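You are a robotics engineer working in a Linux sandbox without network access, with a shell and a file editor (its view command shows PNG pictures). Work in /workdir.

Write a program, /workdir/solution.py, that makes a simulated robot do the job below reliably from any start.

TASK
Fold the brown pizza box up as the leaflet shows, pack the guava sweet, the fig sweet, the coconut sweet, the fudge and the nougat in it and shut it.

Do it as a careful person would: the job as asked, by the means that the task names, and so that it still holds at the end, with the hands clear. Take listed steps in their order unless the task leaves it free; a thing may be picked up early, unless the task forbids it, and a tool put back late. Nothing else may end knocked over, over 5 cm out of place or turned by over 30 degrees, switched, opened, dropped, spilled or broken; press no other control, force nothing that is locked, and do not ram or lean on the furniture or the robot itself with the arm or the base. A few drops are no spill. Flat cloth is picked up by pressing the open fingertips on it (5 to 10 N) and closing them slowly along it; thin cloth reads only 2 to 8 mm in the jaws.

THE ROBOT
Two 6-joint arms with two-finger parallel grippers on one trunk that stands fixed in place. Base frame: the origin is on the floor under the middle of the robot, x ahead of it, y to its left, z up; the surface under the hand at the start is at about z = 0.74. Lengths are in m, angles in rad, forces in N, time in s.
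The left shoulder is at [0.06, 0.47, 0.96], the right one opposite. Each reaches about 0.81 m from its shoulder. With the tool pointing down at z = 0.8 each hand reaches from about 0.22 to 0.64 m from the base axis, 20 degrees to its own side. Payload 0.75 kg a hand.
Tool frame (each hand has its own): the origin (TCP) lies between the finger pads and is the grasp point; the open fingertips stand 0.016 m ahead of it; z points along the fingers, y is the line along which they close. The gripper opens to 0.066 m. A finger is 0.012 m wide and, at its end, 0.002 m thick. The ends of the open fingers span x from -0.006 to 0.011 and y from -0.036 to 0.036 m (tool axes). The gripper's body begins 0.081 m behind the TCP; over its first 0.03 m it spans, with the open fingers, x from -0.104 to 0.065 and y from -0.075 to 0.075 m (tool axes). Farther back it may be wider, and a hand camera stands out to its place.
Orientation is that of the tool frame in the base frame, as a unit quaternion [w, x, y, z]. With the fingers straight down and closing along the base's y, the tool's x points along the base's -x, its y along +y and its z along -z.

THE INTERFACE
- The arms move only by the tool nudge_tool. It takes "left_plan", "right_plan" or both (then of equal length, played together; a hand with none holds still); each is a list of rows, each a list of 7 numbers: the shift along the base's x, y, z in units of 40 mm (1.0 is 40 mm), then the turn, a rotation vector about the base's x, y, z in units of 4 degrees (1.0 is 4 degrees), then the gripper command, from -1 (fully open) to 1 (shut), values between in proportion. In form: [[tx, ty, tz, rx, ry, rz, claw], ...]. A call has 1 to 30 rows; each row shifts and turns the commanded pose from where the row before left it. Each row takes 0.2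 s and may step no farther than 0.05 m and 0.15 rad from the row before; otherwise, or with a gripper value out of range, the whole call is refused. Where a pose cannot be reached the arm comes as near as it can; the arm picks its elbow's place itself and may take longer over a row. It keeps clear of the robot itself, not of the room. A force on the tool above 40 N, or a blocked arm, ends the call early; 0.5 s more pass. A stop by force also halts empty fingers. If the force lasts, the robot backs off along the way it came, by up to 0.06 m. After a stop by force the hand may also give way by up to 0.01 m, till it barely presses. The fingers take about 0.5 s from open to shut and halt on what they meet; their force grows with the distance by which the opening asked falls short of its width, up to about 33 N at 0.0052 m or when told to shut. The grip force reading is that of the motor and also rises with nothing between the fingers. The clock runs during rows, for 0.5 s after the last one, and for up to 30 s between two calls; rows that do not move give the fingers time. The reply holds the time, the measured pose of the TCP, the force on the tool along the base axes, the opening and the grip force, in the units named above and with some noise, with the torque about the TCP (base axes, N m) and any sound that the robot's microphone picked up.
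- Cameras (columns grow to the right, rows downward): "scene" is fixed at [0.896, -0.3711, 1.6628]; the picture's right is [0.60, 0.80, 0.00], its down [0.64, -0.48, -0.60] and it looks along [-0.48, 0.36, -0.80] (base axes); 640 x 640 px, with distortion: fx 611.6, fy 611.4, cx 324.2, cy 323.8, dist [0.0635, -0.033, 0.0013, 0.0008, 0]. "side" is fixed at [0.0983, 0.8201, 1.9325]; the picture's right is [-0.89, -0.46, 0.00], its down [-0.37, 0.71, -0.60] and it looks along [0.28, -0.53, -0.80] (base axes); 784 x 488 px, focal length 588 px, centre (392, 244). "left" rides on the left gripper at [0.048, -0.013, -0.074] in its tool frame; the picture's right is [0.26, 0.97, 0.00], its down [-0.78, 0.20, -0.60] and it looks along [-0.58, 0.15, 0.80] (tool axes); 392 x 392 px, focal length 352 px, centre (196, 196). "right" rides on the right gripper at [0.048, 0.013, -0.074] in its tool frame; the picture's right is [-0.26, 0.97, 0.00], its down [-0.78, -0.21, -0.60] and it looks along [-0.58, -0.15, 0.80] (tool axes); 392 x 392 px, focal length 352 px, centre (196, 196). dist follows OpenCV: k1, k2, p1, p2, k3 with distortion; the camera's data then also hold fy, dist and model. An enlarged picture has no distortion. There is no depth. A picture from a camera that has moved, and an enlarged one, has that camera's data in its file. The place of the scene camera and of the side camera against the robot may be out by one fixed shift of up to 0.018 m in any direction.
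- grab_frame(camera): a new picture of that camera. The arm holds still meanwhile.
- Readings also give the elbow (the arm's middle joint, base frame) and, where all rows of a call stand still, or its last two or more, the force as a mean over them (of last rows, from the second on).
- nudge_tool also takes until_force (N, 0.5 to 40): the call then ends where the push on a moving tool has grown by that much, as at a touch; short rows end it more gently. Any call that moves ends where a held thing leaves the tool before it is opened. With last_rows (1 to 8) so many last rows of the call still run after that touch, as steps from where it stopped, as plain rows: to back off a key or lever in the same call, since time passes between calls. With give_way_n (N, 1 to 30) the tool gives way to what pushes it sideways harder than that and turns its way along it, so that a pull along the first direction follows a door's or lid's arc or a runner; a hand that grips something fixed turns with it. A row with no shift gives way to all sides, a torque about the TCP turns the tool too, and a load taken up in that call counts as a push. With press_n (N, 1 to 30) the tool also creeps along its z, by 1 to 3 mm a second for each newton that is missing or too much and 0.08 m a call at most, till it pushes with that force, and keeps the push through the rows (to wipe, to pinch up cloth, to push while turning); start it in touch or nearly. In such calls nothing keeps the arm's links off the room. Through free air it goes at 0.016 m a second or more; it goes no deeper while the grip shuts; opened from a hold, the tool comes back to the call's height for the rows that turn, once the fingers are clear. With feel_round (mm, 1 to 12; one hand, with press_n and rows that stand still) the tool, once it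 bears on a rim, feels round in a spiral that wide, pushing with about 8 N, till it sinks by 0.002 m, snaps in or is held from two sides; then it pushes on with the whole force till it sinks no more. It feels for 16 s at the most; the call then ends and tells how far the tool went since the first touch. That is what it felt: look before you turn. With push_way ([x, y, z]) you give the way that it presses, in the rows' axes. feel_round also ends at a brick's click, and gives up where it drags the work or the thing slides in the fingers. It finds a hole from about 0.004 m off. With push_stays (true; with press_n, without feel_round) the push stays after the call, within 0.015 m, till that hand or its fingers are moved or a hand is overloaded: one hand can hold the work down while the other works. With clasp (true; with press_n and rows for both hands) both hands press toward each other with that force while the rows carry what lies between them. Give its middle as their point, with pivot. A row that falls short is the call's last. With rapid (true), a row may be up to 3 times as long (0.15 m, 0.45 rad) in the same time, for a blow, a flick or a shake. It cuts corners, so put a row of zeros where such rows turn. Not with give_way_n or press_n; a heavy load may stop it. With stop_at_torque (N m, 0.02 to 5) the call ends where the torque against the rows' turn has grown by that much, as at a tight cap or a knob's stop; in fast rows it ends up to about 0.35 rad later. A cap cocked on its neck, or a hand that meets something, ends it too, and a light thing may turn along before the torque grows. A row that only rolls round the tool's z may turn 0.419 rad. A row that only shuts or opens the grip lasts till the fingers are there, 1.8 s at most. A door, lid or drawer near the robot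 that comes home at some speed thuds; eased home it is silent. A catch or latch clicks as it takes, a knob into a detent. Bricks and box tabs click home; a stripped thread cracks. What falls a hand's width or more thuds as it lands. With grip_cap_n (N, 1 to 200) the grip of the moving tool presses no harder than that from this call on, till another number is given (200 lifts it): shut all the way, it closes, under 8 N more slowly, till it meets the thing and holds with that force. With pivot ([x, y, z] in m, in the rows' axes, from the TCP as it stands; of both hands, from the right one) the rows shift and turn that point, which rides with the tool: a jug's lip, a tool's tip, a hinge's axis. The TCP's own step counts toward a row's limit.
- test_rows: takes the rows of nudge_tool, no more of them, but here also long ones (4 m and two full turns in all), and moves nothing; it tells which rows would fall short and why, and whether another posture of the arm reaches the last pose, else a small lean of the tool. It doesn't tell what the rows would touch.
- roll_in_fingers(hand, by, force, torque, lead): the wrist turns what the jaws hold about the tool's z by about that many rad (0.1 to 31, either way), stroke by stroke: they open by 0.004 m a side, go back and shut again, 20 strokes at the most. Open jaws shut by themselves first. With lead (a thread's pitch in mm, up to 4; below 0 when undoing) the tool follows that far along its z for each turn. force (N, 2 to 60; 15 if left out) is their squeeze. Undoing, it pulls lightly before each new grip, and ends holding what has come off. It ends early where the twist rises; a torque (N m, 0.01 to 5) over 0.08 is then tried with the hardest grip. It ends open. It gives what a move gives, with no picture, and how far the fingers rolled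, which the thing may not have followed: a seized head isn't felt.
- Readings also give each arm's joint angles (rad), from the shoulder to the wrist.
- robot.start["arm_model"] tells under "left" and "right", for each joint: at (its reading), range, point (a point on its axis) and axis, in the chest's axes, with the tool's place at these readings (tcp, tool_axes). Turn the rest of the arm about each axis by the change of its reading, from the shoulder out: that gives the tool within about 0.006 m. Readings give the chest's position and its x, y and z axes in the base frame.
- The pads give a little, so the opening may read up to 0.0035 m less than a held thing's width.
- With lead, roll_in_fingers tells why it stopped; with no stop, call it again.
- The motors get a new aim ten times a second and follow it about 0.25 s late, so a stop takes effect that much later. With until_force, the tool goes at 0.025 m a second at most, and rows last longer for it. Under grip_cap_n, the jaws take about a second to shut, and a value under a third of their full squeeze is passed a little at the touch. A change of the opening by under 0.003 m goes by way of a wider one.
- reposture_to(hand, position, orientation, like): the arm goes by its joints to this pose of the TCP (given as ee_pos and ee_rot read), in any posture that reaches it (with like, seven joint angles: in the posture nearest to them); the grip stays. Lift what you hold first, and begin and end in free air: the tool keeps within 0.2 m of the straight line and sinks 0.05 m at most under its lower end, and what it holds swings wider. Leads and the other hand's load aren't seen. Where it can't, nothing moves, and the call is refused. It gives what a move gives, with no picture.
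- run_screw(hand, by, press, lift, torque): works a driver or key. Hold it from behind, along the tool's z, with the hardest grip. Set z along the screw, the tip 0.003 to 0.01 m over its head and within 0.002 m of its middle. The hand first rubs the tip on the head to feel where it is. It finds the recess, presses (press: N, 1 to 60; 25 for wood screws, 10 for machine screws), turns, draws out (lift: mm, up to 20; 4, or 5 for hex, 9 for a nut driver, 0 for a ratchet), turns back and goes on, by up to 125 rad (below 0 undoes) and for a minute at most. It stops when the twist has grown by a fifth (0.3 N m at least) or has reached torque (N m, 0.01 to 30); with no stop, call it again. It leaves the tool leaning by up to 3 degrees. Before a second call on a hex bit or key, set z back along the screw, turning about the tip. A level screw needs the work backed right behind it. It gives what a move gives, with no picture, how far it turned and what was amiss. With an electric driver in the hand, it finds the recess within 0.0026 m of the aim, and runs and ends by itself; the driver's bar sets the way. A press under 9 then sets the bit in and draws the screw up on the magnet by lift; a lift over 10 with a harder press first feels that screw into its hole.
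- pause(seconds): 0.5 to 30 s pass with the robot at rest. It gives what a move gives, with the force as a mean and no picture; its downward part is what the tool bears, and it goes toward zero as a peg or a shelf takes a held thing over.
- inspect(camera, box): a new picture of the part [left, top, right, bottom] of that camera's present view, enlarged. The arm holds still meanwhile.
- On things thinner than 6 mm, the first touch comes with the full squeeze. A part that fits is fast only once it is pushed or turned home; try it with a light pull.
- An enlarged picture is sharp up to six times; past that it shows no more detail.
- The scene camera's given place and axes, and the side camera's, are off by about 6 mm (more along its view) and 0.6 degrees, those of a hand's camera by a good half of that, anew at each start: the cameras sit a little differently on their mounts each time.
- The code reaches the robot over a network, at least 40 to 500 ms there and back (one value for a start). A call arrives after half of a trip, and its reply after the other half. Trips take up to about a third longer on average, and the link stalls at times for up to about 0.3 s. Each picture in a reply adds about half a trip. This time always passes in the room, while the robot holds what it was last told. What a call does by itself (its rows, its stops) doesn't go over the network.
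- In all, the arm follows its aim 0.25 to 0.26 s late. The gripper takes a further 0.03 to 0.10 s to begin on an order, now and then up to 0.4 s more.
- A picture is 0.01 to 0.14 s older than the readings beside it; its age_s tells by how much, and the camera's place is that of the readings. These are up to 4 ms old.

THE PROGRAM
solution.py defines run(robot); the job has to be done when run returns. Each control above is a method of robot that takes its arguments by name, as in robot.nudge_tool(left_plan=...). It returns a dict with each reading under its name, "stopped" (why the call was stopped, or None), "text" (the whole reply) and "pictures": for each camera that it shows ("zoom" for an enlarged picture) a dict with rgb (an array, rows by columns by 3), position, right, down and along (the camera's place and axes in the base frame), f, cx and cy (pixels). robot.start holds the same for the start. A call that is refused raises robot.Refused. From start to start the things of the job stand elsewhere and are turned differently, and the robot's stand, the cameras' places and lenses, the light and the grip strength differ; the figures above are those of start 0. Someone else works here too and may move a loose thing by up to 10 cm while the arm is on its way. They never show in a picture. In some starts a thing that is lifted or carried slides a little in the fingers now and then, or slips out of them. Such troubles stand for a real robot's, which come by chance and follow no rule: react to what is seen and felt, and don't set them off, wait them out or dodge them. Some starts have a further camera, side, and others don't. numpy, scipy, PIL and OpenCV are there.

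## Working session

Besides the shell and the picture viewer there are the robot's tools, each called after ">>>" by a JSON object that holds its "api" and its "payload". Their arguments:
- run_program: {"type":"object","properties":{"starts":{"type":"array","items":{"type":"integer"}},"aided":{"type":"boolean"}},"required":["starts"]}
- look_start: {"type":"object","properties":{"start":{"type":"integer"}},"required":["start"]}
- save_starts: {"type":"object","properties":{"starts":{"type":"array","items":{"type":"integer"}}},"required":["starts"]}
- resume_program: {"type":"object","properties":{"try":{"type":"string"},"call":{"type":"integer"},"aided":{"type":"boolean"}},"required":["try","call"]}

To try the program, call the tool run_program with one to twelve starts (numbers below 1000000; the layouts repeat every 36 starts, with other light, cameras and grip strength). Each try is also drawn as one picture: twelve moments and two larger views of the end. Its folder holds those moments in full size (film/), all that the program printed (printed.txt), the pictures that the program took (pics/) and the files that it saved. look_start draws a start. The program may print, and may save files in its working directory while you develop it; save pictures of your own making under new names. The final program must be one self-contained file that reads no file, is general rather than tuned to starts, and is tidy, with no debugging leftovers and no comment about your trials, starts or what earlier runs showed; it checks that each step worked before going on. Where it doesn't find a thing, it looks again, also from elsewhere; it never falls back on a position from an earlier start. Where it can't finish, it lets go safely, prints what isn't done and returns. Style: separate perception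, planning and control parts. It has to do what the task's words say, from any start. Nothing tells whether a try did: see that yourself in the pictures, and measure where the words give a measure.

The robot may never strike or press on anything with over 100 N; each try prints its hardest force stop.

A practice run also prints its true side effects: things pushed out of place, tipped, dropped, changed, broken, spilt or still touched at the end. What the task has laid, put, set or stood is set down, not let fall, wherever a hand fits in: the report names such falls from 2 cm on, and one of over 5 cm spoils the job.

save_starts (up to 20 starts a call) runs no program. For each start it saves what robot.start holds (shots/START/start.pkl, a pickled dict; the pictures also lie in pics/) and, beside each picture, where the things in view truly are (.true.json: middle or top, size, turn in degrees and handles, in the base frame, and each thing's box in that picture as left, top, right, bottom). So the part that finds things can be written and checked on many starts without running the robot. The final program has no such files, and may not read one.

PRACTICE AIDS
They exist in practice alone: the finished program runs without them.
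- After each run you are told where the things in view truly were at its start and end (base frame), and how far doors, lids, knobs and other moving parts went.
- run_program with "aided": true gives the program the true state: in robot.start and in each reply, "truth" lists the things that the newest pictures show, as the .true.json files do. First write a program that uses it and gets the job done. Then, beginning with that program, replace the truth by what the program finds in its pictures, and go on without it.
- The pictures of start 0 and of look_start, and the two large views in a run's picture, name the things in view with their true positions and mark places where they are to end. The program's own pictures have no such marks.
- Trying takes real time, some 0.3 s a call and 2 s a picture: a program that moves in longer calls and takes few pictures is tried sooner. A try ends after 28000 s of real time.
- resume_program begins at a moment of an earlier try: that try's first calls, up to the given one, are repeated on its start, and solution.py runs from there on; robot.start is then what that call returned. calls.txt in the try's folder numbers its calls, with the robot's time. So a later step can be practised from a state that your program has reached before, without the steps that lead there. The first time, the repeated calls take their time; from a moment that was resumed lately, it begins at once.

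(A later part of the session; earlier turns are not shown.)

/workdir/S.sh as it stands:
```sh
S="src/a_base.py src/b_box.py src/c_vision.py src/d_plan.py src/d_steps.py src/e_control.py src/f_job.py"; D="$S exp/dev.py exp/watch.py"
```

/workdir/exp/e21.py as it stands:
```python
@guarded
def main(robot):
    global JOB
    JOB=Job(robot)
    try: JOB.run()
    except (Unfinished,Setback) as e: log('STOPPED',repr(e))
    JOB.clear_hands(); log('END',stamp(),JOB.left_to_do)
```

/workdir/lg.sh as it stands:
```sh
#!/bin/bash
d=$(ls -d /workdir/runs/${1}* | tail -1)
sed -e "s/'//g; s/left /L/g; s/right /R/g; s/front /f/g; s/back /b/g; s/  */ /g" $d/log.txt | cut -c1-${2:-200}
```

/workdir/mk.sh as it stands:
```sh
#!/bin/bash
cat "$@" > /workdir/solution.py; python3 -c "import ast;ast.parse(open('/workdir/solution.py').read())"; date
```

>>> {"api": "resume_program", "payload": {"try": "040_start53", "call": 176, "aided": true}}

```text
start 53: the program ran to its end; ended at 540 s after 65 calls; force stops 1, the hardest at 40 N; side effects: none; picture: runs/044_start53/film.png
truly, at the start (base frame, m): brown pizza box middle [0.432, 0.068, 0.741], turned -179.0 degrees; guava sweet middle [0.323, 0.336, 0.753], turned -68.0 degrees; brown pizza box inside top [0.432, 0.066, 0.743], turned -179.0 degrees; fig sweet middle [0.67, 0.281, 0.754], turned 24.0 degrees; coconut sweet middle [0.441, 0.438, 0.751], turned 33.0 degrees; fudge middle [0.42, -0.486, 0.752], turned 167.0 degrees; nougat middle [0.561, -0.375, 0.752], turned -139.0 degrees; brown pizza box inner wall middle [0.428, 0.243, 0.741], turned to 0.0 degrees (shut 90.0, open 0.0); brown pizza box wall top middle [0.429, 0.216, 0.741], turned to -0.0 degrees (shut 90.0, open 0.0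); brown pizza box front wall middle [0.429, 0.189, 0.741], turned to -0.0 degrees (shut 90.0, open 0.0); brown pizza box left front ear middle [0.545, 0.192, 0.741], turned to -0.0 degrees (shut 90.0, open 0.0); brown pizza box right front ear middle [0.314, 0.188, 0.741], turned to -0.0 degrees (shut 90.0, open 0.0); brown pizza box right back ear middle [0.319, -0.055, 0.741], turned to 0.0 degrees (shut 90.0, open 0.0); brown pizza box right lid wing middle [0.331, -0.174, 0.741], turned to 0.0 degrees (shut 90.0, open 0.0); brown pizza box back wall middle [0.434, -0.053, 0.741], turned to -0.0 degrees (shut 90.0, open 0.0); brown pizza box lid middle [0.437, -0.168, 0.741], turned to 0.0 degrees (shut 90.0, open 0.0)
truly, at the end (base frame, m): brown pizza box middle [0.394, -0.01, 0.741], turned -178.0 degrees; guava sweet middle [0.323, 0.336, 0.753], turned -68.0 degrees; brown pizza box inside top [0.394, -0.012, 0.743], turned -178.0 degrees; fig sweet middle [0.67, 0.281, 0.754], turned 24.0 degrees; coconut sweet middle [0.441, 0.438, 0.751], turned 33.0 degrees; fudge middle [0.42, -0.486, 0.752], turned 167.0 degrees; nougat middle [0.561, -0.375, 0.752], turned -139.0 degrees; brown pizza box wall top middle [0.391, 0.084, 0.79], turned to 89.0 degrees (shut 90.0, open 0.0); brown pizza box lid middle [0.402, -0.246, 0.741], turned to -0.0 degrees (shut 90.0, open 0.0); brown pizza box front wall middle [0.391, 0.087, 0.766], turned to 89.4 degrees (shut 90.0, open 0.0); brown pizza box right front ear middle [0.329, 0.081, 0.766], turned to 89.6 degrees (shut 90.0, open 0.0); brown pizza box inner wall middle [0.392, 0.08, 0.766], turned to 90.2 degrees (shut 90.0, open 0.0); brown pizza box right lid wing middle [0.296, -0.253, 0.742], turned to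 0.4 degrees (shut 90.0, open 0.0); brown pizza box lid flap middle [0.405, -0.357, 0.742], turned to 0.3 degrees (shut 90.0, open 0.0); brown pizza box left front ear middle [0.454, 0.085, 0.766], turned to 89.6 degrees (shut 90.0, open 0.0); brown pizza box left lid wing middle [0.507, -0.246, 0.742], turned to 0.3 degrees (shut 90.0, open 0.0)
truly, parts that move: brown pizza box inner wall turns from 90 (shut) to 0 (open) degrees: 0 at the start, 0 to 109.3 on the way, 90.2 at the end; brown pizza box wall top turns from 90 (shut) to 0 (open) degrees: -0 at the start, -0 to 96.7 on the way, 89 at the end; brown pizza box front wall turns from 90 (shut) to 0 (open) degrees: -0 at the start, -0.3 to 91.4 on the way, 89.4 at the end; brown pizza box left front ear turns from 90 (shut) to 0 (open) degrees: -0 at the start, -0 to 112.2 on the way, 89.6 at the end; brown pizza box right front ear turns from 90 (shut) to 0 (open) degrees: -0 at the start, -0 to 110.7 on the way, 89.6 at the end; brown pizza box right back ear turns from 90 (shut) to 0 (open) degrees: 0 at the start, 0 to 89 on the way, 88.9 at the end; brown pizza box right lid wing turns from 90 (shut) to 0 (open) degrees: 0 at the start, 0 to 0.4 on the way, 0.4 at the end; brown pizza box back wall turns from 90 (shut) to 0 (open) degrees: -0 at the start, -0 to 1.1 on the way, 0.2 at the end
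```

```bash
cd /workdir; ./lg.sh 044 170 | cut -c1-170
```

```text
RESUME 040_start53 176
 181 0/1/-0/92/87 d [1.2 1.8] g65.7 f0 [ -1.1 -133.2 3.5] [ -0.4 -198.8 0.3] F [-1. 1. 27.]
 182 -0/1/0/92/87 d [ 0.1 -0.2] g56.2 f8 [ -1.4 -142.6 2.9] [ -0.7 -198.7 0.5] F [ 1. -3. 30.]
 183 -0/2/1/92/87 d [ 0.1 -0.2] g56.2 f9 [ -1.3 -142. 2.6] [ -0.4 -198.2 2.9] F [ 4. -11. 26.]
 roll F29 push 25
 184 -0/12/27/92/87 d [ 0.1 -0.2] g49.4 f14 [ -1.1 -147.3 2.6] [ -0.5 -189.1 28.9] F [ 5. -16. 31.]
 185 -0/1/9/92/87 d [-0.6 5.9] g54.3 f0 [ -1.2 -137.1 23.6] [ -1. -183.8 51.2] F [-4. 5. -3.]
 186 -0/1/9/92/87 d [-0.6 5.9] g66.1 f0 [ -1.6 -133. 49.3] [ -1.3 -199. 45.7] F [-0. -1. -1.]
 look IW 10(9)
 look IW 7(9)
 196 42/1/19/92/87 d [-0. -2.5] g0.0 f25 [ -1.1 -166.1 47.2] [ -1.1 -166.1 47.2] F [-2. 1. 3.]
 197 42/1/19/92/87 d [-0. -2.5] g31.5 f0 [ -1.6 -176.4 30.1] [ -1.7 -201.2 10.7] F [-4. 1. -3.]
 STOP #199 row 6 (Lhand): the force on the tool passed its limit at 40 N (the rea
 199 91/64/40/91/90 d [ 0. -1.5] g31.9 f1 [ -8.5 -68. 46. ] [ -8.8 -99.7 42.3] F [-3. 2. 7.]
 SETBACK #199 t450 stopped in row 6 (Lhand): the force on the tool passed i [fold_front, g, roll_front, persist, play, play, send]
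 ov #205 t458 at 394,-6,182 err 1,1,1 sh0.61 FW 49(51) WT 54(35) IW 19(19)
 ov #208 t464 at 394,-8,182 err 1,-1,1 sh0.55 LS 90(92)
 ov #219 t487 at 394,-8,182 err 1,-1,1 sh0.58 LS 87(88)
MARK True Lside 219
 ov #222 t490 at 394,-8,182 err 0,-1,1 sh0.57 RS 85(87)
MARK True Rside 222
 228 88/97/54/88/90 d [ 0.1 -1.2] g31.5 f6 [ 1.4 -69. 4.2] [ 1.5 -100.5 4.4] F [ 3. -6. 3.]
 229 90/71/109/88/90 d [ 0.1 -1.2] g8.4 f29 [ 1.8 -90.9 3.5] [ 1.8 -99.3 3.6] F [-4. 7. -4.]
 230 90/76/104/88/89 d [ 0.1 -1.2] g9.5 f4 [ 1.3 -89.7 17.2] [ 1.2 -99.2 17.1] F [ -1. 1. -10.]
 TEXT #231 heard: click, click
 231 90/84/97/88/89 d [ 0.2 -0.2] g9.1 f8 [ 4. -90.6 1.2] [ 3.9 -99.7 1.2] F [-3. 5. 18.]
 232 89/83/96/88/89 d [ 1.1 -1.2] g30.0 f0 [ 1.7 -80.4 7.3] [ 1.7 -110.4 7.5] F [ 1. -1. -3.]
 rolled 89/83/96
 ov #241 t539 at 395,-7,182 err 1,1,0 sh0.60 FW 90(89) WT 84(89) IW 94(90)
MARK Roll fwall 241
END #241 t539
```

```bash
cd /workdir; . ./S.sh; ./mk.sh $D exp/e21.py; rm -rf /tmp/src_045; cp -r src /tmp/src_045
```

```text
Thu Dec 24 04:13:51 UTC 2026
```

>>> {"api": "run_program", "payload": {"starts": [43,52,50,62], "aided": true}}

```text
start 43: the program ran to its end; ended at 1078 s after 509 calls; force stops 5, the hardest at 47 N; side effects: none; picture: runs/045_start43/film.png
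truly, at the start (base frame, m): brown pizza box middle [0.327, 0.07, 0.741], turned 161.0 degrees; guava sweet middle [0.4, 0.424, 0.753], turned 102.0 degrees; brown pizza box inside top [0.327, 0.068, 0.743], turned 161.0 degrees; fig sweet middle [0.477, 0.448, 0.754], turned 151.0 degrees; coconut sweet middle [0.64, 0.288, 0.751], turned -139.0 degrees; fudge middle [0.456, -0.3, 0.752], turned -110.0 degrees; nougat middle [0.333, -0.394, 0.752], turned 5.0 degrees; brown pizza box left back ear middle [0.397, -0.082, 0.741], turned to 0.0 degrees (shut 90.0, open 0.0); brown pizza box back wall middle [0.288, -0.044, 0.741], turned to -0.0 degrees (shut 90.0, open 0.0); brown pizza box left lid wing middle [0.349, -0.191, 0.741], turned to 0.0 degrees (shut 90.0, open 0.0); brown pizza box lid middle [0.25, -0.153, 0.741], turned to 0.0 degrees (shut 90.0, open 0.0); brown pizza box inner wall middle [0.385, 0.235, 0.741], turned to 0.0 degrees (shut 90.0, open 0.0); brown pizza box wall top middle [0.376, 0.21, 0.741], turned to -0.0 degrees (shut 90.0, open 0.0); brown pizza box front wall middle [0.367, 0.184, 0.741], turned to -0.0 degrees (shut 90.0, open 0.0); brown pizza box left side middle [0.437, 0.032, 0.741], turned to 0.0 degrees (shut 90.0, open 0.0); brown pizza box right front ear middle [0.258, 0.223, 0.741], turned to -0.0 degrees (shut 90.0, open 0.0)
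truly, at the end (base frame, m): brown pizza box middle [0.354, 0.019, 0.741], turned 180.0 degrees; guava sweet middle [0.317, 0.059, 0.756], turned 180.0 degrees; fig sweet middle [0.397, 0.058, 0.757], turned -180.0 degrees; coconut sweet middle [0.357, 0.012, 0.754], turned 180.0 degrees; fudge middle [0.4, -0.035, 0.755], turned 180.0 degrees; nougat middle [0.317, -0.036, 0.755], turned 0.0 degrees; brown pizza box wall top middle [0.354, 0.113, 0.79], turned to 89.5 degrees (shut 90.0, open 0.0); brown pizza box front wall middle [0.354, 0.116, 0.766], turned to 89.4 degrees (shut 90.0, open 0.0); brown pizza box right front ear middle [0.292, 0.113, 0.766], turned to 89.6 degrees (shut 90.0, open 0.0); brown pizza box inner wall middle [0.354, 0.109, 0.766], turned to 89.6 degrees (shut 90.0, open 0.0); brown pizza box lid flap middle [0.354, 0.104, 0.763], turned to 85.2 degrees (shut 90.0, open 0.0); brown pizza box back wall middle [0.354, -0.078, 0.766], turned to 87.5 degrees (shut 90.0, open 0.0); brown pizza box left back ear middle [0.418, -0.074, 0.766], turned to 89.4 degrees (shut 90.0, open 0.0); brown pizza box lid middle [0.354, 0.012, 0.786], turned to 94.5 degrees (shut 90.0, open 0.0); brown pizza box right side middle [0.262, 0.019, 0.766], turned to 89.8 degrees (shut 90.0, open 0.0); brown pizza box right lid wing middle [0.269, 0.015, 0.767], turned to 96.6 degrees (shut 90.0, open 0.0)
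truly, parts that move: brown pizza box left back ear turns from 90 (shut) to 0 (open) degrees: 0 at the start, -60.5 to 166.8 on the way, 89.4 at the end; brown pizza box back wall turns from 90 (shut) to 0 (open) degrees: -0 at the start, -0.6 to 90.5 on the way, 87.5 at the end; brown pizza box left lid wing turns from 90 (shut) to 0 (open) degrees: 0 at the start, 0 to 172 on the way, 100.7 at the end; brown pizza box lid turns from 90 (shut) to 0 (open) degrees: 0 at the start, -1.3 to 94.6 on the way, 94.5 at the end; brown pizza box inner wall turns from 90 (shut) to 0 (open) degrees: 0 at the start, 0 to 109.5 on the way, 89.6 at the end; brown pizza box wall top turns from 90 (shut) to 0 (open) degrees: -0 at the start, -0.1 to 97.8 on the way, 89.5 at the end; brown pizza box front wall turns from 90 (shut) to 0 (open) degrees: -0 at the start, -0.2 to 90.9 on the way, 89.4 at the end; brown pizza box left side turns from 90 (shut) to 0 (open) degrees: 0 at the start, 0 to 155.4 on the way, 89.9 at the end

start 52: the program ran to its end; ended at 1032 s after 468 calls; force stops 1, the hardest at 45 N; side effects: none; picture: runs/045_start52/film.png
truly, at the start (base frame, m): brown pizza box middle [0.353, 0.018, 0.741], turned -175.0 degrees; guava sweet middle [0.437, 0.332, 0.753], turned -98.0 degrees; brown pizza box inside top [0.354, 0.016, 0.743], turned -175.0 degrees; fig sweet middle [0.282, 0.295, 0.754], turned -110.0 degrees; coconut sweet middle [0.567, 0.115, 0.751], turned 30.0 degrees; fudge middle [0.405, -0.527, 0.752], turned -48.0 degrees; nougat middle [0.372, -0.44, 0.752], turned -179.0 degrees; brown pizza box lid middle [0.375, -0.218, 0.741], turned to 0.0 degrees (shut 90.0, open 0.0); brown pizza box left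 lid wing middle [0.481, -0.211, 0.741], turned to 0.0 degrees (shut 90.0, open 0.0); brown pizza box back wall middle [0.365, -0.103, 0.741], turned to -0.0 degrees (shut 90.0, open 0.0); brown pizza box lid flap middle [0.386, -0.328, 0.741], turned to 0.0 degrees (shut 90.0, open 0.0); brown pizza box left back ear middle [0.48, -0.091, 0.741], turned to 0.0 degrees (shut 90.0, open 0.0); brown pizza box right lid wing middle [0.27, -0.231, 0.741], turned to 0.0 degrees (shut 90.0, open 0.0); brown pizza box right back ear middle [0.25, -0.113, 0.741], turned to 0.0 degrees (shut 90.0, open 0.0); leaflet middle [0.68, -0.152, 0.873], turned -85.0 degrees; brown pizza box right side middle [0.238, 0.007, 0.741], turned to 0.0 degrees (shut 90.0, open 0.0)
truly, at the end (base frame, m): brown pizza box middle [0.355, 0.029, 0.741], turned -178.0 degrees; brown pizza box inside top [0.355, 0.027, 0.743], turned -178.0 degrees; fig sweet middle [0.395, 0.069, 0.757], turned 3.0 degrees; coconut sweet middle [0.358, 0.023, 0.754], turned 3.0 degrees; fudge middle [0.399, -0.025, 0.755], turned 2.0 degrees; nougat middle [0.318, -0.028, 0.755], turned -177.0 degrees; brown pizza box wall top middle [0.351, 0.122, 0.79], turned to 87.6 degrees (shut 90.0, open 0.0); brown pizza box front wall middle [0.351, 0.126, 0.766], turned to 89.4 degrees (shut 90.0, open 0.0); brown pizza box inner wall middle [0.351, 0.118, 0.766], turned to 91.5 degrees (shut 90.0, open 0.0); brown pizza box lid flap middle [0.351, 0.114, 0.763], turned to 85.2 degrees (shut 90.0, open 0.0); brown pizza box left front ear middle [0.413, 0.124, 0.766], turned to 89.6 degrees (shut 90.0, open 0.0); brown pizza box back wall middle [0.359, -0.069, 0.766], turned to 87.6 degrees (shut 90.0, open 0.0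); brown pizza box right back ear middle [0.294, -0.067, 0.766], turned to 89.4 degrees (shut 90.0, open 0.0); brown pizza box left back ear middle [0.423, -0.062, 0.765], turned to 89.4 degrees (shut 90.0, open 0.0); brown pizza box lid middle [0.355, 0.022, 0.786], turned to 94.5 degrees (shut 90.0, open 0.0); brown pizza box right side middle [0.263, 0.025, 0.766], turned to 89.8 degrees (shut 90.0, open 0.0)
truly, parts that move: brown pizza box lid turns from 90 (shut) to 0 (open) degrees: 0 at the start, -1.4 to 94.5 on the way, 94.5 at the end; brown pizza box left lid wing turns from 90 (shut) to 0 (open) degrees: 0 at the start, 0 to 172 on the way, 100.9 at the end; brown pizza box back wall turns from 90 (shut) to 0 (open) degrees: -0 at the start, -0.8 to 90.5 on the way, 87.6 at the end; brown pizza box lid flap turns from 90 (shut) to 0 (open) degrees: 0 at the start, 0 to 118.9 on the way, 85.2 at the end; brown pizza box left back ear turns from 90 (shut) to 0 (open) degrees: 0 at the start, -56.7 to 164.7 on the way, 89.4 at the end; brown pizza box right lid wing turns from 90 (shut) to 0 (open) degrees: 0 at the start, 0 to 172 on the way, 100.3 at the end; brown pizza box right back ear turns from 90 (shut) to 0 (open) degrees: 0 at the start, -67.7 to 161.6 on the way, 89.4 at the end; brown pizza box right side turns from 90 (shut) to 0 (open) degrees: 0 at the start, 0 to 157.5 on the way, 89.8 at the end

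start 50: the program ran to its end; ended at 1050 s after 454 calls; force stops 5, the hardest at 45 N; side effects: none; picture: runs/045_start50/film.png
truly, at the start (base frame, m): brown pizza box middle [0.485, 0.048, 0.741], turned 155.0 degrees; guava sweet middle [0.33, 0.27, 0.753], turned 141.0 degrees; brown pizza box inside top [0.484, 0.046, 0.743], turned 155.0 degrees; fig sweet middle [0.457, 0.309, 0.754], turned 163.0 degrees; coconut sweet middle [0.35, 0.421, 0.751], turned 161.0 degrees; fudge middle [0.675, -0.415, 0.752], turned -131.0 degrees; nougat middle [0.386, -0.431, 0.752], turned 173.0 degrees; brown pizza box right front ear middle [0.432, 0.208, 0.741], turned to -0.0 degrees (shut 90.0, open 0.0); brown pizza box right side middle [0.38, 0.097, 0.741], turned to 0.0 degrees (shut 90.0, open 0.0); brown pizza box front wall middle [0.536, 0.158, 0.741], turned to -0.0 degrees (shut 90.0, open 0.0); brown pizza box wall top middle [0.547, 0.182, 0.741], turned to -0.0 degrees (shut 90.0, open 0.0); brown pizza box inner wall middle [0.559, 0.207, 0.741], turned to 0.0 degrees (shut 90.0, open 0.0); brown pizza box right lid wing middle [0.288, -0.125, 0.741], turned to 0.0 degrees (shut 90.0, open 0.0); brown pizza box lid middle [0.385, -0.166, 0.741], turned to 0.0 degrees (shut 90.0, open 0.0); brown pizza box right back ear middle [0.329, -0.012, 0.741], turned to 0.0 degrees (shut 90.0, open 0.0); brown pizza box back wall middle [0.434, -0.061, 0.741], turned to -0.0 degrees (shut 90.0, open 0.0)
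truly, at the end (base frame, m): brown pizza box middle [0.382, -0.065, 0.741], turned 180.0 degrees; guava sweet middle [0.449, 0.422, 0.753], turned 180.0 degrees; brown pizza box inside top [0.382, -0.067, 0.743], turned 180.0 degrees; fig sweet middle [0.418, 0.542, 0.754], turned 180.0 degrees; coconut sweet middle [0.35, 0.421, 0.751], turned 161.0 degrees; fudge middle [0.675, -0.415, 0.752], turned -131.0 degrees; nougat middle [0.424, -0.452, 0.752], turned -180.0 degrees; brown pizza box lid flap middle [0.382, -0.412, 0.742], turned to 0.4 degrees (shut 90.0, open 0.0); brown pizza box right lid wing middle [0.276, -0.304, 0.742], turned to 0.2 degrees (shut 90.0, open 0.0); brown pizza box lid middle [0.382, -0.301, 0.742], turned to -0.1 degrees (shut 90.0, open 0.0); brown pizza box left lid wing middle [0.488, -0.305, 0.742], turned to 0.2 degrees (shut 90.0, open 0.0); brown pizza box right back ear middle [0.317, -0.158, 0.766], turned to 89.6 degrees (shut 90.0, open 0.0); brown pizza box back wall middle [0.382, -0.186, 0.742], turned to 0.1 degrees (shut 90.0, open 0.0); brown pizza box left back ear middle [0.449, -0.16, 0.767], turned to 85.6 degrees (shut 90.0, open 0.0); brown pizza box inner wall middle [0.383, 0.076, 0.805], turned to 15.0 degrees (shut 90.0, open 0.0); brown pizza box wall top middle [0.383, 0.065, 0.781], turned to 0.6 degrees (shut 90.0, open 0.0)
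truly, parts that move: brown pizza box right front ear turns from 90 (shut) to 0 (open) degrees: -0 at the start, -51.2 to 167.1 on the way, 90.9 at the end; brown pizza box right side turns from 90 (shut) to 0 (open) degrees: 0 at the start, 0 to 152.6 on the way, 88.2 at the end; brown pizza box front wall turns from 90 (shut) to 0 (open) degrees: -0 at the start, -0.3 to 89.2 on the way, 50.3 at the end; brown pizza box wall top turns from 90 (shut) to 0 (open) degrees: -0 at the start, -7.8 to 8.9 on the way, 0.6 at the end; brown pizza box inner wall turns from 90 (shut) to 0 (open) degrees: 0 at the start, 0 to 29.6 on the way, 15 at the end; brown pizza box right lid wing turns from 90 (shut) to 0 (open) degrees: 0 at the start, 0 to 0.4 on the way, 0.2 at the end; brown pizza box lid turns from 90 (shut) to 0 (open) degrees: 0 at the start, -0.2 to 0.1 on the way, -0.1 at the end; brown pizza box right back ear turns from 90 (shut) to 0 (open) degrees: 0 at the start, -51.2 to 166.7 on the way, 89.6 at the end

start 62: the program ran to its end; ended at 1076 s after 464 calls; force stops 4, the hardest at 45 N; side effects: none; picture: runs/045_start62/film.png
truly, at the start (base frame, m): brown pizza box middle [0.435, 0.028, 0.741], turned 169.0 degrees; guava sweet middle [0.329, 0.396, 0.753], turned 40.0 degrees; brown pizza box inside top [0.434, 0.027, 0.743], turned 169.0 degrees; fig sweet middle [0.691, 0.249, 0.754], turned 162.0 degrees; coconut sweet middle [0.371, 0.28, 0.751], turned 99.0 degrees; fudge middle [0.329, -0.446, 0.752], turned 63.0 degrees; nougat middle [0.631, -0.4, 0.752], turned -139.0 degrees; brown pizza box lid middle [0.388, -0.203, 0.741], turned to 0.0 degrees (shut 90.0, open 0.0); brown pizza box back wall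 middle [0.411, -0.09, 0.741], turned to -0.0 degrees (shut 90.0, open 0.0); brown pizza box right lid wing middle [0.283, -0.185, 0.741], turned to 0.0 degrees (shut 90.0, open 0.0); brown pizza box left lid wing middle [0.491, -0.227, 0.741], turned to 0.0 degrees (shut 90.0, open 0.0); brown pizza box right back ear middle [0.298, -0.066, 0.741], turned to 0.0 degrees (shut 90.0, open 0.0); brown pizza box left back ear middle [0.524, -0.112, 0.741], turned to 0.0 degrees (shut 90.0, open 0.0); brown pizza box lid flap middle [0.366, -0.312, 0.741], turned to 0.0 degrees (shut 90.0, open 0.0); brown pizza box right front ear middle [0.346, 0.171, 0.741], turned to -0.0 degrees (shut 90.0, open 0.0); brown pizza box right side middle [0.321, 0.051, 0.741], turned to 0.0 degrees (shut 90.0, open 0.0)
truly, at the end (base frame, m): brown pizza box middle [0.368, 0.014, 0.741], turned -180.0 degrees; guava sweet middle [0.329, 0.056, 0.756], turned 0.0 degrees; brown pizza box inside top [0.368, 0.013, 0.743], turned -180.0 degrees; fig sweet middle [0.41, 0.058, 0.757], turned 180.0 degrees; coconut sweet middle [0.367, 0.01, 0.754], turned -180.0 degrees; fudge middle [0.411, -0.041, 0.755], turned 0.0 degrees; nougat middle [0.327, -0.041, 0.755], turned -180.0 degrees; brown pizza box wall top middle [0.367, 0.108, 0.79], turned to 88.9 degrees (shut 90.0, open 0.0); brown pizza box right front ear middle [0.305, 0.108, 0.766], turned to 89.6 degrees (shut 90.0, open 0.0); brown pizza box front wall middle [0.367, 0.111, 0.766], turned to 89.4 degrees (shut 90.0, open 0.0); brown pizza box inner wall middle [0.367, 0.104, 0.766], turned to 90.3 degrees (shut 90.0, open 0.0); brown pizza box lid flap middle [0.367, 0.1, 0.763], turned to 85.2 degrees (shut 90.0, open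 0.0); brown pizza box left front ear middle [0.429, 0.108, 0.765], turned to 89.6 degrees (shut 90.0, open 0.0); brown pizza box right back ear middle [0.304, -0.079, 0.766], turned to 89.4 degrees (shut 90.0, open 0.0); brown pizza box back wall middle [0.368, -0.083, 0.766], turned to 87.6 degrees (shut 90.0, open 0.0); brown pizza box left back ear middle [0.433, -0.079, 0.765], turned to 89.4 degrees (shut 90.0, open 0.0)
truly, parts that move: brown pizza box lid turns from 90 (shut) to 0 (open) degrees: 0 at the start, -1.4 to 94.5 on the way, 94.5 at the end; brown pizza box back wall turns from 90 (shut) to 0 (open) degrees: -0 at the start, -0.6 to 90.5 on the way, 87.6 at the end; brown pizza box right lid wing turns from 90 (shut) to 0 (open) degrees: 0 at the start, 0 to 158.7 on the way, 92.1 at the end; brown pizza box left lid wing turns from 90 (shut) to 0 (open) degrees: 0 at the start, 0 to 172 on the way, 101.1 at the end; brown pizza box right back ear turns from 90 (shut) to 0 (open) degrees: 0 at the start, -47.5 to 163.2 on the way, 89.4 at the end; brown pizza box left back ear turns from 90 (shut) to 0 (open) degrees: 0 at the start, -74.8 to 163.8 on the way, 89.4 at the end; brown pizza box lid flap turns from 90 (shut) to 0 (open) degrees: 0 at the start, 0 to 113.5 on the way, 85.2 at the end; brown pizza box right front ear turns from 90 (shut) to 0 (open) degrees: -0 at the start, -47.5 to 165.8 on the way, 89.6 at the end
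```

```bash
cd /workdir; cat lg.sh; grep -v '^MARK\|^   tuck' runs/045_start50/log.txt | cut -c1-150
```

```text
#!/bin/bash
d=$(ls -d /workdir/runs/${1}* | tail -1)
sed -e "s/'//g; s/left /L/g; s/right /R/g; s/front /f/g; s/back /b/g; s/  */ /g" $d/log.txt | cut -c1-${2:-200}
SURVEY #39 t76 at 484,48,155 err -1,0,-0
   gua 330,269,140 h26 err 1,-1,-1 | fig 457,307,162 h28 err 1,-2,-1 | coc 350,422,155 h22 err 1,0,-6 | fud 672,-412,49 h24 err -2,3,-0 | nou 382,-427
 sight #43 t90 gua 330,268,141 h26 err 1,-2,0 l 1 0 
 put gua 450,420,0 h26 err 2,-2,0 unseen
 sight #57 t118 fig 457,307,164 h28 err 1,-2,1 l 1 0 
 put fig 420,540,0 h28 err 3,-2,0 unseen
 ov #71 t147 at 484,50,155 err 0,2,-0 sh0.86 
  STOP #76 row 1 (right hand): the force on the tool passed its limit at 40 N (the re
 SETBACK #76 t160 stopped in row 1 (right hand): the force on the tool passed  ['make_ready', 'g', 'drag', 'play', 'play', 'send']
 ov #82 t168 at 443,48,163 err 0,-0,-0 sh0.87 LS 0(0) LFE 0(-0) LBE 1(0)
 drag to at 390,50,180 err -33,-1,12
 ov #90 t186 at 425,52,168 err 0,1,0 sh0.88 
 drag to at 390,50,180 err -21,2,9
 ov #97 t201 at 413,50,171 err -0,1,0 sh0.89 
 drag to at 390,50,180 err -15,2,5
 ov #105 t217 at 405,48,175 err 0,1,-0 sh0.86 
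 drag to at 390,50,180 err -7,-1,3
 ov #112 t230 at 397,50,177 err -0,0,-0 sh0.87 
 drag to at 390,50,180 err -5,-0,1
 ov #118 t241 at 395,50,179 err -0,1,-0 sh0.85 
   roll F24 push 27
  look LS 12(11)
 ov #143 t301 at 390,51,180 err 0,1,-1 sh0.88 LS 86(87) LFE -16(-16) LBE -15(-16)
   roll F26 push 27
  STOP #151 row 3 (left hand): the force on the tool passed its limit at 45 N (the rea
  look RS 1(0)
   roll F28 push 22
  look RS 15(14)
 ov #180 t386 at 398,49,180 err 0,0,-0 sh0.81 RS 87(89) RFE -24(-24) RBE -24(-24)
 ov #190 t412 at 398,49,180 err -0,1,-0 sh0.76 LS 73(74) LBE 82(87)
 ov #198 t434 at 397,49,180 err -0,0,-0 sh0.78 RS 77(79) RBE 89(91)
 ov #208 t460 at 402,49,179 err 1,0,-0 sh0.75 LS 73(77) LFE 88(88)
 ov #218 t486 at 402,49,179 err 0,0,-0 sh0.73 RS 75(78) RFE 94(91)
 ov #230 t512 at 401,48,179 err -0,0,-0 sh0.73 LS 86(87)
 ov #242 t538 at 400,47,179 err -0,1,-0 sh0.70 RS 87(88)
   roll F32 push 23
  look IW 10(10)
  look IW 12(10)
  STOP #268 row 10 (left hand): the force on the tool passed its limit at 42 N (the re
 SETBACK #268 t615 stopped in row 10 (left hand): the force on the tool passed  ['fold_front', 'g', 'roll_front', 'persist', 'play', 'play', 'send']
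 ov #274 t624 at 401,8,179 err 0,-0,-0 sh0.62 FW 47(45) WT 1(1) IW 12(12)
 ov #277 t630 at 401,8,179 err 0,-0,-0 sh0.66 LS 86(87)
 ov #280 t634 at 401,8,179 err 1,-0,-0 sh0.68 RS 86(88)
  STOP #293 row 10 (left hand): the force on the tool passed its limit at 44 N (the re
 SETBACK #293 t674 stopped in row 10 (left hand): the force on the tool passed  ['fold_front', 'g', 'roll_front', 'persist', 'play', 'play', 'send']
 ov #299 t683 at 399,-25,178 err -0,1,0 sh0.62 FW 48(47) WT 1(1) IW 12(12)
 ov #302 t689 at 399,-26,178 err -0,-0,0 sh0.66 LS 86(87)
 ov #305 t692 at 399,-26,178 err 0,-0,-0 sh0.65 RS 86(88)
 sight #308 t701 nou 385,-429,173 h24 err -1,2,-0 r 1 0 
 put nou 420,-450,0 h24 err -3,2,0 unseen
 ov #322 t728 at 399,-26,178 err -0,-0,0 sh0.65 
  STOP #332 row 5 (left hand): the held thing left the tool; the commanded pose is now
  STOP #337 row 7 (left hand): the held thing left the tool; the commanded pose is now
 rolled 48/1/18
 ov #344 t787 at 397,-25,178 err 1,-0,0 sh0.66 FW 50(48) WT 1(1) IW 13(18)
 ov #347 t791 at 397,-25,178 err 1,-0,0 sh0.68 LS 86(87)
 ov #350 t794 at 397,-25,178 err 1,-0,0 sh0.65 RS 86(88)
  STOP #360 row 5 (left hand): the held thing left the tool; the commanded pose is now
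 rolled 50/0/19
 ov #371 t852 at 393,-26,179 err 0,0,-0 sh0.68 FW 50(50) WT 9(0) IW 14(19)
 ov #374 t856 at 393,-26,179 err 0,-0,-0 sh0.65 LS 86(87)
 ov #377 t859 at 393,-26,179 err 0,-0,-0 sh0.67 RS 86(88)
  STOP #387 row 5 (left hand): the held thing left the tool; the commanded pose is now
  STOP #390 row 6 (left hand): the held thing left the tool; the commanded pose is now
  STOP #393 row 7 (left hand): the held thing left the tool; the commanded pose is now
 rolled 50/0/18
 ov #400 t919 at 387,-30,180 err 0,1,-0 sh0.69 FW 50(50) WT 9(0) IW 14(18)
 ov #403 t922 at 387,-31,180 err 0,0,-0 sh0.64 LS 86(86)
 ov #406 t926 at 387,-30,180 err 0,0,-0 sh0.66 RS 86(88)
  STOP #420 row 7 (left hand): the held thing left the tool; the commanded pose is now
 rolled 50/0/18
 ov #427 t984 at 385,-32,180 err 0,0,0 sh0.68 FW 50(50) WT 9(0) IW 14(18)
 ov #430 t988 at 385,-32,180 err 0,-0,0 sh0.66 LS 86(86)
 ov #433 t992 at 385,-32,180 err 0,-0,0 sh0.66 RS 86(88)
  STOP #445 row 6 (left hand): the held thing left the tool; the commanded pose is now
  STOP #447 row 10 (left hand): the force on the tool passed its limit at 41 N (the re
 SETBACK #447 t1034 stopped in row 10 (left hand): the force on the tool passed  ['fold_front', 'g', 'roll_front', 'persist', 'play', 'play', 'send']
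 ov #453 t1044 at 382,-64,180 err 1,1,-0 sh0.63 FW 50(50) WT 9(1) IW 14(15)
STOPPED Unfinished('the front wall did not stay in place')
END #454 t1050 ['fold the box', 'pack the guava sweet', 'pack the fig sweet', 'pack the coconut sweet', 'pack the fudge', 'pack the nougat', 'shut the
```

```bash
cd /workdir; for s in 43 52 62; do echo == $s; grep -B1 -A1 'STOP\|SETBACK\|CRASH' runs/045_start$s/log.txt | grep -v '^MARK\|^--' | cut -c1-170; tail -1 runs/045_start$s/log.txt; done
```

```text
== 43
   roll F28 push 26
  STOP #106 row 3 (left hand): the force on the tool passed its limit at 40 N (the rea
  look RS 16(17)
   roll F26 push 27
  STOP #199 row 2 (left hand): the force on the tool passed its limit at 45 N (the rea
  look IW 10(9)
  look IW 9(9)
  STOP #212 row 30 (left hand): the force on the tool passed its limit at 44 N (the re
 SETBACK #212 t450 stopped in row 30 (left hand): the force on the tool passed  ['fold_front', 'g', 'roll_front', 'persist', 'play', 'play', 'send']
 ov #218 t458 at 377,9,175 err 1,1,1 sh0.62 FW 49(50) WT 35(32) IW 18(12)
   roll F31 push 24
  STOP #334 row 3 (right hand): the force on the tool passed its limit at 47 N (the re
  look RLW 21(19)
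   roll F31 push 23
  STOP #359 row 3 (right hand): the force on the tool passed its limit at 46 N (the re
  look LF 15(16)
END #509 t1078 []
== 52
   roll F28 push 26
  STOP #281 row 3 (right hand): the force on the tool passed its limit at 45 N (the re
  look RLW 16(14)
END #468 t1032 []
== 62
   roll F33 push 22
  STOP #197 row 3 (left hand): the force on the tool passed its limit at 42 N (the rea
  look IW 12(9)
  look IW 10(9)
  STOP #210 row 30 (left hand): the force on the tool passed its limit at 42 N (the re
 SETBACK #210 t481 stopped in row 30 (left hand): the force on the tool passed  ['fold_front', 'g', 'roll_front', 'persist', 'play', 'play', 'send']
 ov #216 t490 at 395,6,180 err -1,-0,1 sh0.67 FW 49(50) WT 4(38) IW 76(12)
   roll F21 push 27
  STOP #254 row 7 (right hand): the force on the tool passed its limit at 40 N (the re
  look LLW 16(13)
   roll F33 push 22
  STOP #303 row 2 (right hand): the force on the tool passed its limit at 45 N (the re
  look LF 16(14)
END #464 t1076 []
```

```bash
cd /workdir; for s in 43 62 52; do echo == $s; grep -v '^MARK\|^   tuck' runs/045_start$s/log.txt | grep -A22 -m1 'FE .*(.*' | tail -0;  grep -v '^MARK\|^   tuck' runs/045_start$s/log.txt | awk '/ LS [0-9]+\([0-9]+\) LBE| RS [0-9]+\([0-9]+\) RBE/{p=1} /LLW|RLW/{p=0} p' | cut -c1-130; done; sed -n 262,270p runs/045_start50/calls.txt | cut -c1-300
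```

```text
== 43
 ov #132 t263 at 379,54,175 err -0,2,0 sh0.76 LS 80(80) LBE 88(91)
 ov #142 t287 at 379,54,175 err 1,1,0 sh0.78 RS 78(80) RBE 88(89)
 ov #152 t310 at 379,54,175 err -0,1,0 sh0.74 LS 75(78) LFE 88(90)
 ov #162 t334 at 378,53,176 err -0,1,1 sh0.72 RS 74(79) RFE 91(90)
 ov #172 t355 at 379,53,176 err 0,1,1 sh0.71 LS 84(85)
 ov #182 t375 at 379,54,175 err 1,1,0 sh0.74 RS 89(90)
 ov #191 t394 at 379,53,175 err 0,1,0 sh0.73 RS 86(88)
   roll F26 push 27
  STOP #199 row 2 (left hand): the force on the tool passed its limit at 45 N (the rea
  look IW 10(9)
  look IW 9(9)
  STOP #212 row 30 (left hand): the force on the tool passed its limit at 44 N (the re
 SETBACK #212 t450 stopped in row 30 (left hand): the force on the tool passed  ['fold_front', 'g', 'roll_front', 'persist', 'play
 ov #218 t458 at 377,9,175 err 1,1,1 sh0.62 FW 49(50) WT 35(32) IW 18(12)
 ov #221 t463 at 378,8,175 err 1,-0,1 sh0.67 LS 85(85)
 ov #224 t466 at 378,8,175 err 1,-0,1 sh0.71 RS 85(87)
 sight #227 t472 nou 343,-390,9 h24 err 9,-1,4 r 1 0 
 put nou 360,-570,0 h24 err 16,-2,3 unseen
 ov #240 t496 at 378,9,175 err 1,1,1 sh0.67 
  TEXT #252 heard: click, click
 rolled 90/80/99
 ov #262 t550 at 375,9,176 err 1,-0,1 sh0.71 FW 90(89) WT 85(91) IW 94(88)
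 drag to at 378,50,180 err -1,-9,1
 ov #270 t562 at 381,57,180 err 1,-0,1 sh0.72 
   roll F21 push 27
== 62
 ov #136 t295 at 394,52,180 err 1,-1,0 sh0.78 LS 81(83) LBE 91(89)
 ov #146 t320 at 394,51,180 err 0,-1,0 sh0.78 RS 76(78) RBE 93(89)
 ov #156 t346 at 394,52,180 err 1,-1,0 sh0.74 LS 78(81) LFE 91(90)
 ov #166 t371 at 394,51,180 err -0,-1,0 sh0.74 RS 73(76) RFE 92(90)
 ov #176 t394 at 394,51,180 err -0,-1,0 sh0.73 LS 86(87)
 ov #189 t421 at 394,50,180 err -0,-1,0 sh0.72 RS 87(89)
   roll F33 push 22
  STOP #197 row 3 (left hand): the force on the tool passed its limit at 42 N (the rea
  look IW 12(9)
  look IW 10(9)
  STOP #210 row 30 (left hand): the force on the tool passed its limit at 42 N (the re
 SETBACK #210 t481 stopped in row 30 (left hand): the force on the tool passed  ['fold_front', 'g', 'roll_front', 'persist', 'play
 ov #216 t490 at 395,6,180 err -1,-0,1 sh0.67 FW 49(50) WT 4(38) IW 76(12)
 ov #219 t495 at 395,5,179 err -0,-2,0 sh0.62 LS 87(89)
 ov #222 t499 at 395,4,179 err -0,-2,0 sh0.61 RS 87(89)
  TEXT #231 heard: click, click
 rolled 89/85/94
 ov #240 t548 at 395,5,180 err -0,-2,1 sh0.68 FW 89(89) WT 85(89) IW 94(90)
 drag to at 378,50,180 err 0,-9,0
 ov #247 t560 at 379,57,181 err 1,-2,1 sh0.66 
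   roll F21 push 27
  STOP #254 row 7 (right hand): the force on the tool passed its limit at 40 N (the re
== 52
 ov #121 t256 at 391,10,184 err -0,-0,-1 sh0.75 LS 78(80) LBE 91(89)
 ov #131 t280 at 390,11,184 err -0,0,-1 sh0.78 RS 80(82) RBE 88(88)
 ov #139 t301 at 391,10,184 err 0,-1,-1 sh0.75 LS 76(78) LFE 88(89)
 ov #149 t325 at 389,9,184 err -0,-0,-1 sh0.73 RS 76(79) RFE 91(90)
 ov #160 t347 at 390,9,184 err 0,-1,-1 sh0.73 LS 86(86)
 ov #171 t369 at 390,8,184 err -0,-0,-1 sh0.67 RS 86(88)
   roll F29 push 25
  look IW 10(9)
  look IW 9(9)
  TEXT #198 heard: click, click
 rolled 90/80/99
 ov #208 t461 at 387,3,185 err -2,-1,-1 sh0.67 FW 89(89) WT 85(88) IW 94(91)
 sight #211 t467 fig 289,290,69 h28 err 5,1,-1 l 1 15 
 put fig 420,540,125 h28 err 9,-1,-1 unseen
 ov #224 t492 at 388,4,185 err -1,-1,-1 sh0.69 
 drag to at 378,50,180 err -3,-10,-2
 ov #232 t505 at 380,59,181 err -1,-1,-1 sh0.72 
   roll F19 push 27
262 599.6 s nudge_tool
263 602.1 s nudge_tool
264 604.0 s nudge_tool
265 606.1 s nudge_tool
266 608.8 s nudge_tool
267 611.3 s nudge_tool
268 614.6 s nudge_tool
269 617.4 s nudge_tool
270 618.5 s reposture_to
```

View /workdir/runs/045_start50/film.png

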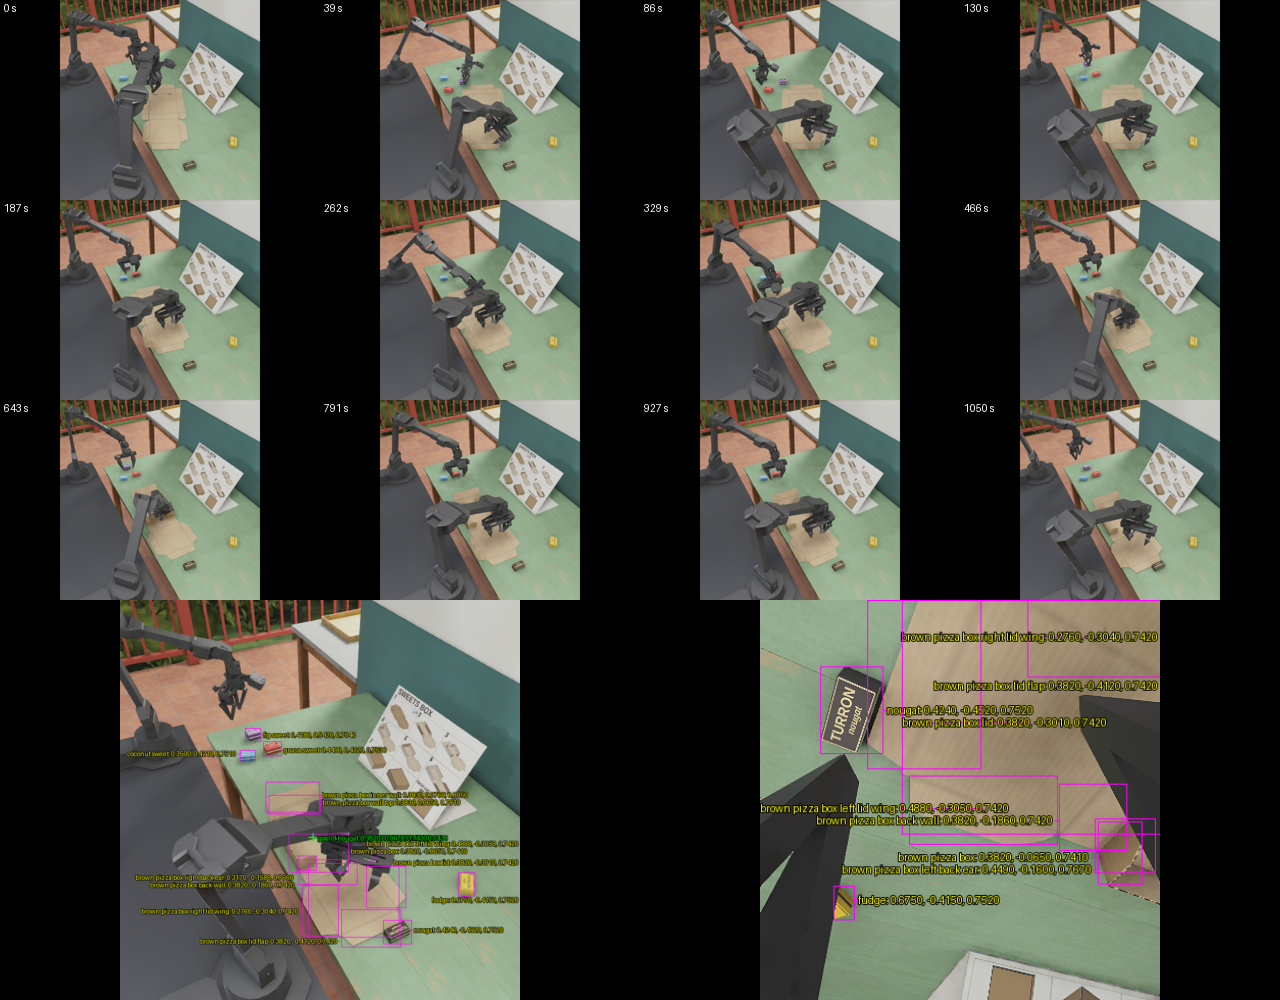

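```bash
cd /workdir; sed -n 242,295p runs/045_start50/calls.txt | tr '\n' ';'; echo; echo; sed -n 190,214p runs/045_start43/calls.txt | tr '\n' ';'; echo; grep MARK runs/045_start50/log.txt runs/045_start43/log.txt runs/045_start62/log.txt | grep -i 'true\|roll'; ls runs/045_start50 runs/045_start50/pics | head -30
```

```text
242 538.8 s grab_frame;243 544.3 s nudge_tool;244 545.9 s nudge_tool;245 546.2 s grab_frame;246 548.1 s nudge_tool;247 553.9 s nudge_tool;248 555.8 s nudge_tool;249 559.0 s nudge_tool;250 560.5 s nudge_tool;251 562.9 s nudge_tool;252 563.2 s grab_frame;253 565.7 s nudge_tool;254 566.0 s grab_frame;255 571.7 s nudge_tool;256 576.4 s nudge_tool;257 576.8 s grab_frame;258 582.3 s nudge_tool;259 584.0 s nudge_tool;260 590.7 s nudge_tool;261 592.8 s nudge_tool;262 599.6 s nudge_tool;263 602.1 s nudge_tool;264 604.0 s nudge_tool;265 606.1 s nudge_tool;266 608.8 s nudge_tool;267 611.3 s nudge_tool;268 614.6 s nudge_tool;269 617.4 s nudge_tool;270 618.5 s reposture_to;271 619.6 s reposture_to;272 624.5 s nudge_tool;273 624.9 s grab_frame;274 625.4 s grab_frame;275 630.2 s nudge_tool;276 630.5 s grab_frame;277 631.1 s grab_frame;278 633.7 s nudge_tool;279 634.1 s grab_frame;280 634.5 s grab_frame;281 637.9 s nudge_tool;282 642.5 s nudge_tool;283 642.9 s grab_frame;284 648.2 s nudge_tool;285 655.1 s nudge_tool;286 657.9 s nudge_tool;287 659.8 s nudge_tool;288 661.5 s nudge_tool;289 664.2 s nudge_tool;290 666.0 s nudge_tool;291 668.9 s nudge_tool;292 670.9 s nudge_tool;293 673.9 s nudge_tool;294 676.2 s nudge_tool;295 677.3 s reposture_to;

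190 393.6 s grab_frame;191 393.9 s grab_frame;192 399.0 s nudge_tool;193 400.5 s nudge_tool;194 400.6 s grab_frame;195 402.2 s nudge_tool;196 407.9 s nudge_tool;197 409.5 s nudge_tool;198 412.0 s nudge_tool;199 413.0 s nudge_tool;200 415.1 s nudge_tool;201 416.0 s reposture_to;202 416.8 s reposture_to;203 416.9 s grab_frame;204 419.1 s nudge_tool;205 419.2 s grab_frame;206 425.1 s nudge_tool;207 429.6 s nudge_tool;208 429.7 s grab_frame;209 434.8 s nudge_tool;210 441.3 s nudge_tool;211 443.2 s nudge_tool;212 449.7 s nudge_tool;213 451.8 s nudge_tool;214 452.6 s reposture_to;
runs/045_start50/log.txt:MARK True left side 230
runs/045_start50/log.txt:MARK True right side 242
runs/045_start50/log.txt:MARK True left side 277
runs/045_start50/log.txt:MARK True right side 280
runs/045_start50/log.txt:MARK True left side 302
runs/045_start50/log.txt:MARK True right side 305
runs/045_start50/log.txt:MARK True left side 347
runs/045_start50/log.txt:MARK True right side 350
runs/045_start50/log.txt:MARK True left side 374
runs/045_start50/log.txt:MARK True right side 377
runs/045_start50/log.txt:MARK True left side 403
runs/045_start50/log.txt:MARK True right side 406
runs/045_start50/log.txt:MARK True left side 430
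runs/045_start50/log.txt:MARK True right side 433
runs/045_start43/log.txt:MARK True left side 172
runs/045_start43/log.txt:MARK True right side 191
runs/045_start43/log.txt:MARK True left side 221
runs/045_start43/log.txt:MARK True right side 224
runs/045_start43/log.txt:MARK Roll front wall 262
runs/045_start62/log.txt:MARK True left side 176
runs/045_start62/log.txt:MARK True right side 189
runs/045_start62/log.txt:MARK True left side 219
runs/045_start62/log.txt:MARK True right side 222
runs/045_start62/log.txt:MARK Roll front wall 240
runs/045_start50:
calls.txt
film
film.png
log.txt
pics
printed.txt
shots.pkl
solution.py
state.pkl

runs/045_start50/pics:
000_left.json
000_left.png
000_right.json
000_right.png
000_scene.json
000_scene.png
000_side.json
000_side.png
002_left.json
002_left.png
003_right.json
003_right.png
007_left.json
007_left.png
008_right.json
008_right.png
010_left.json
010_left.png
```

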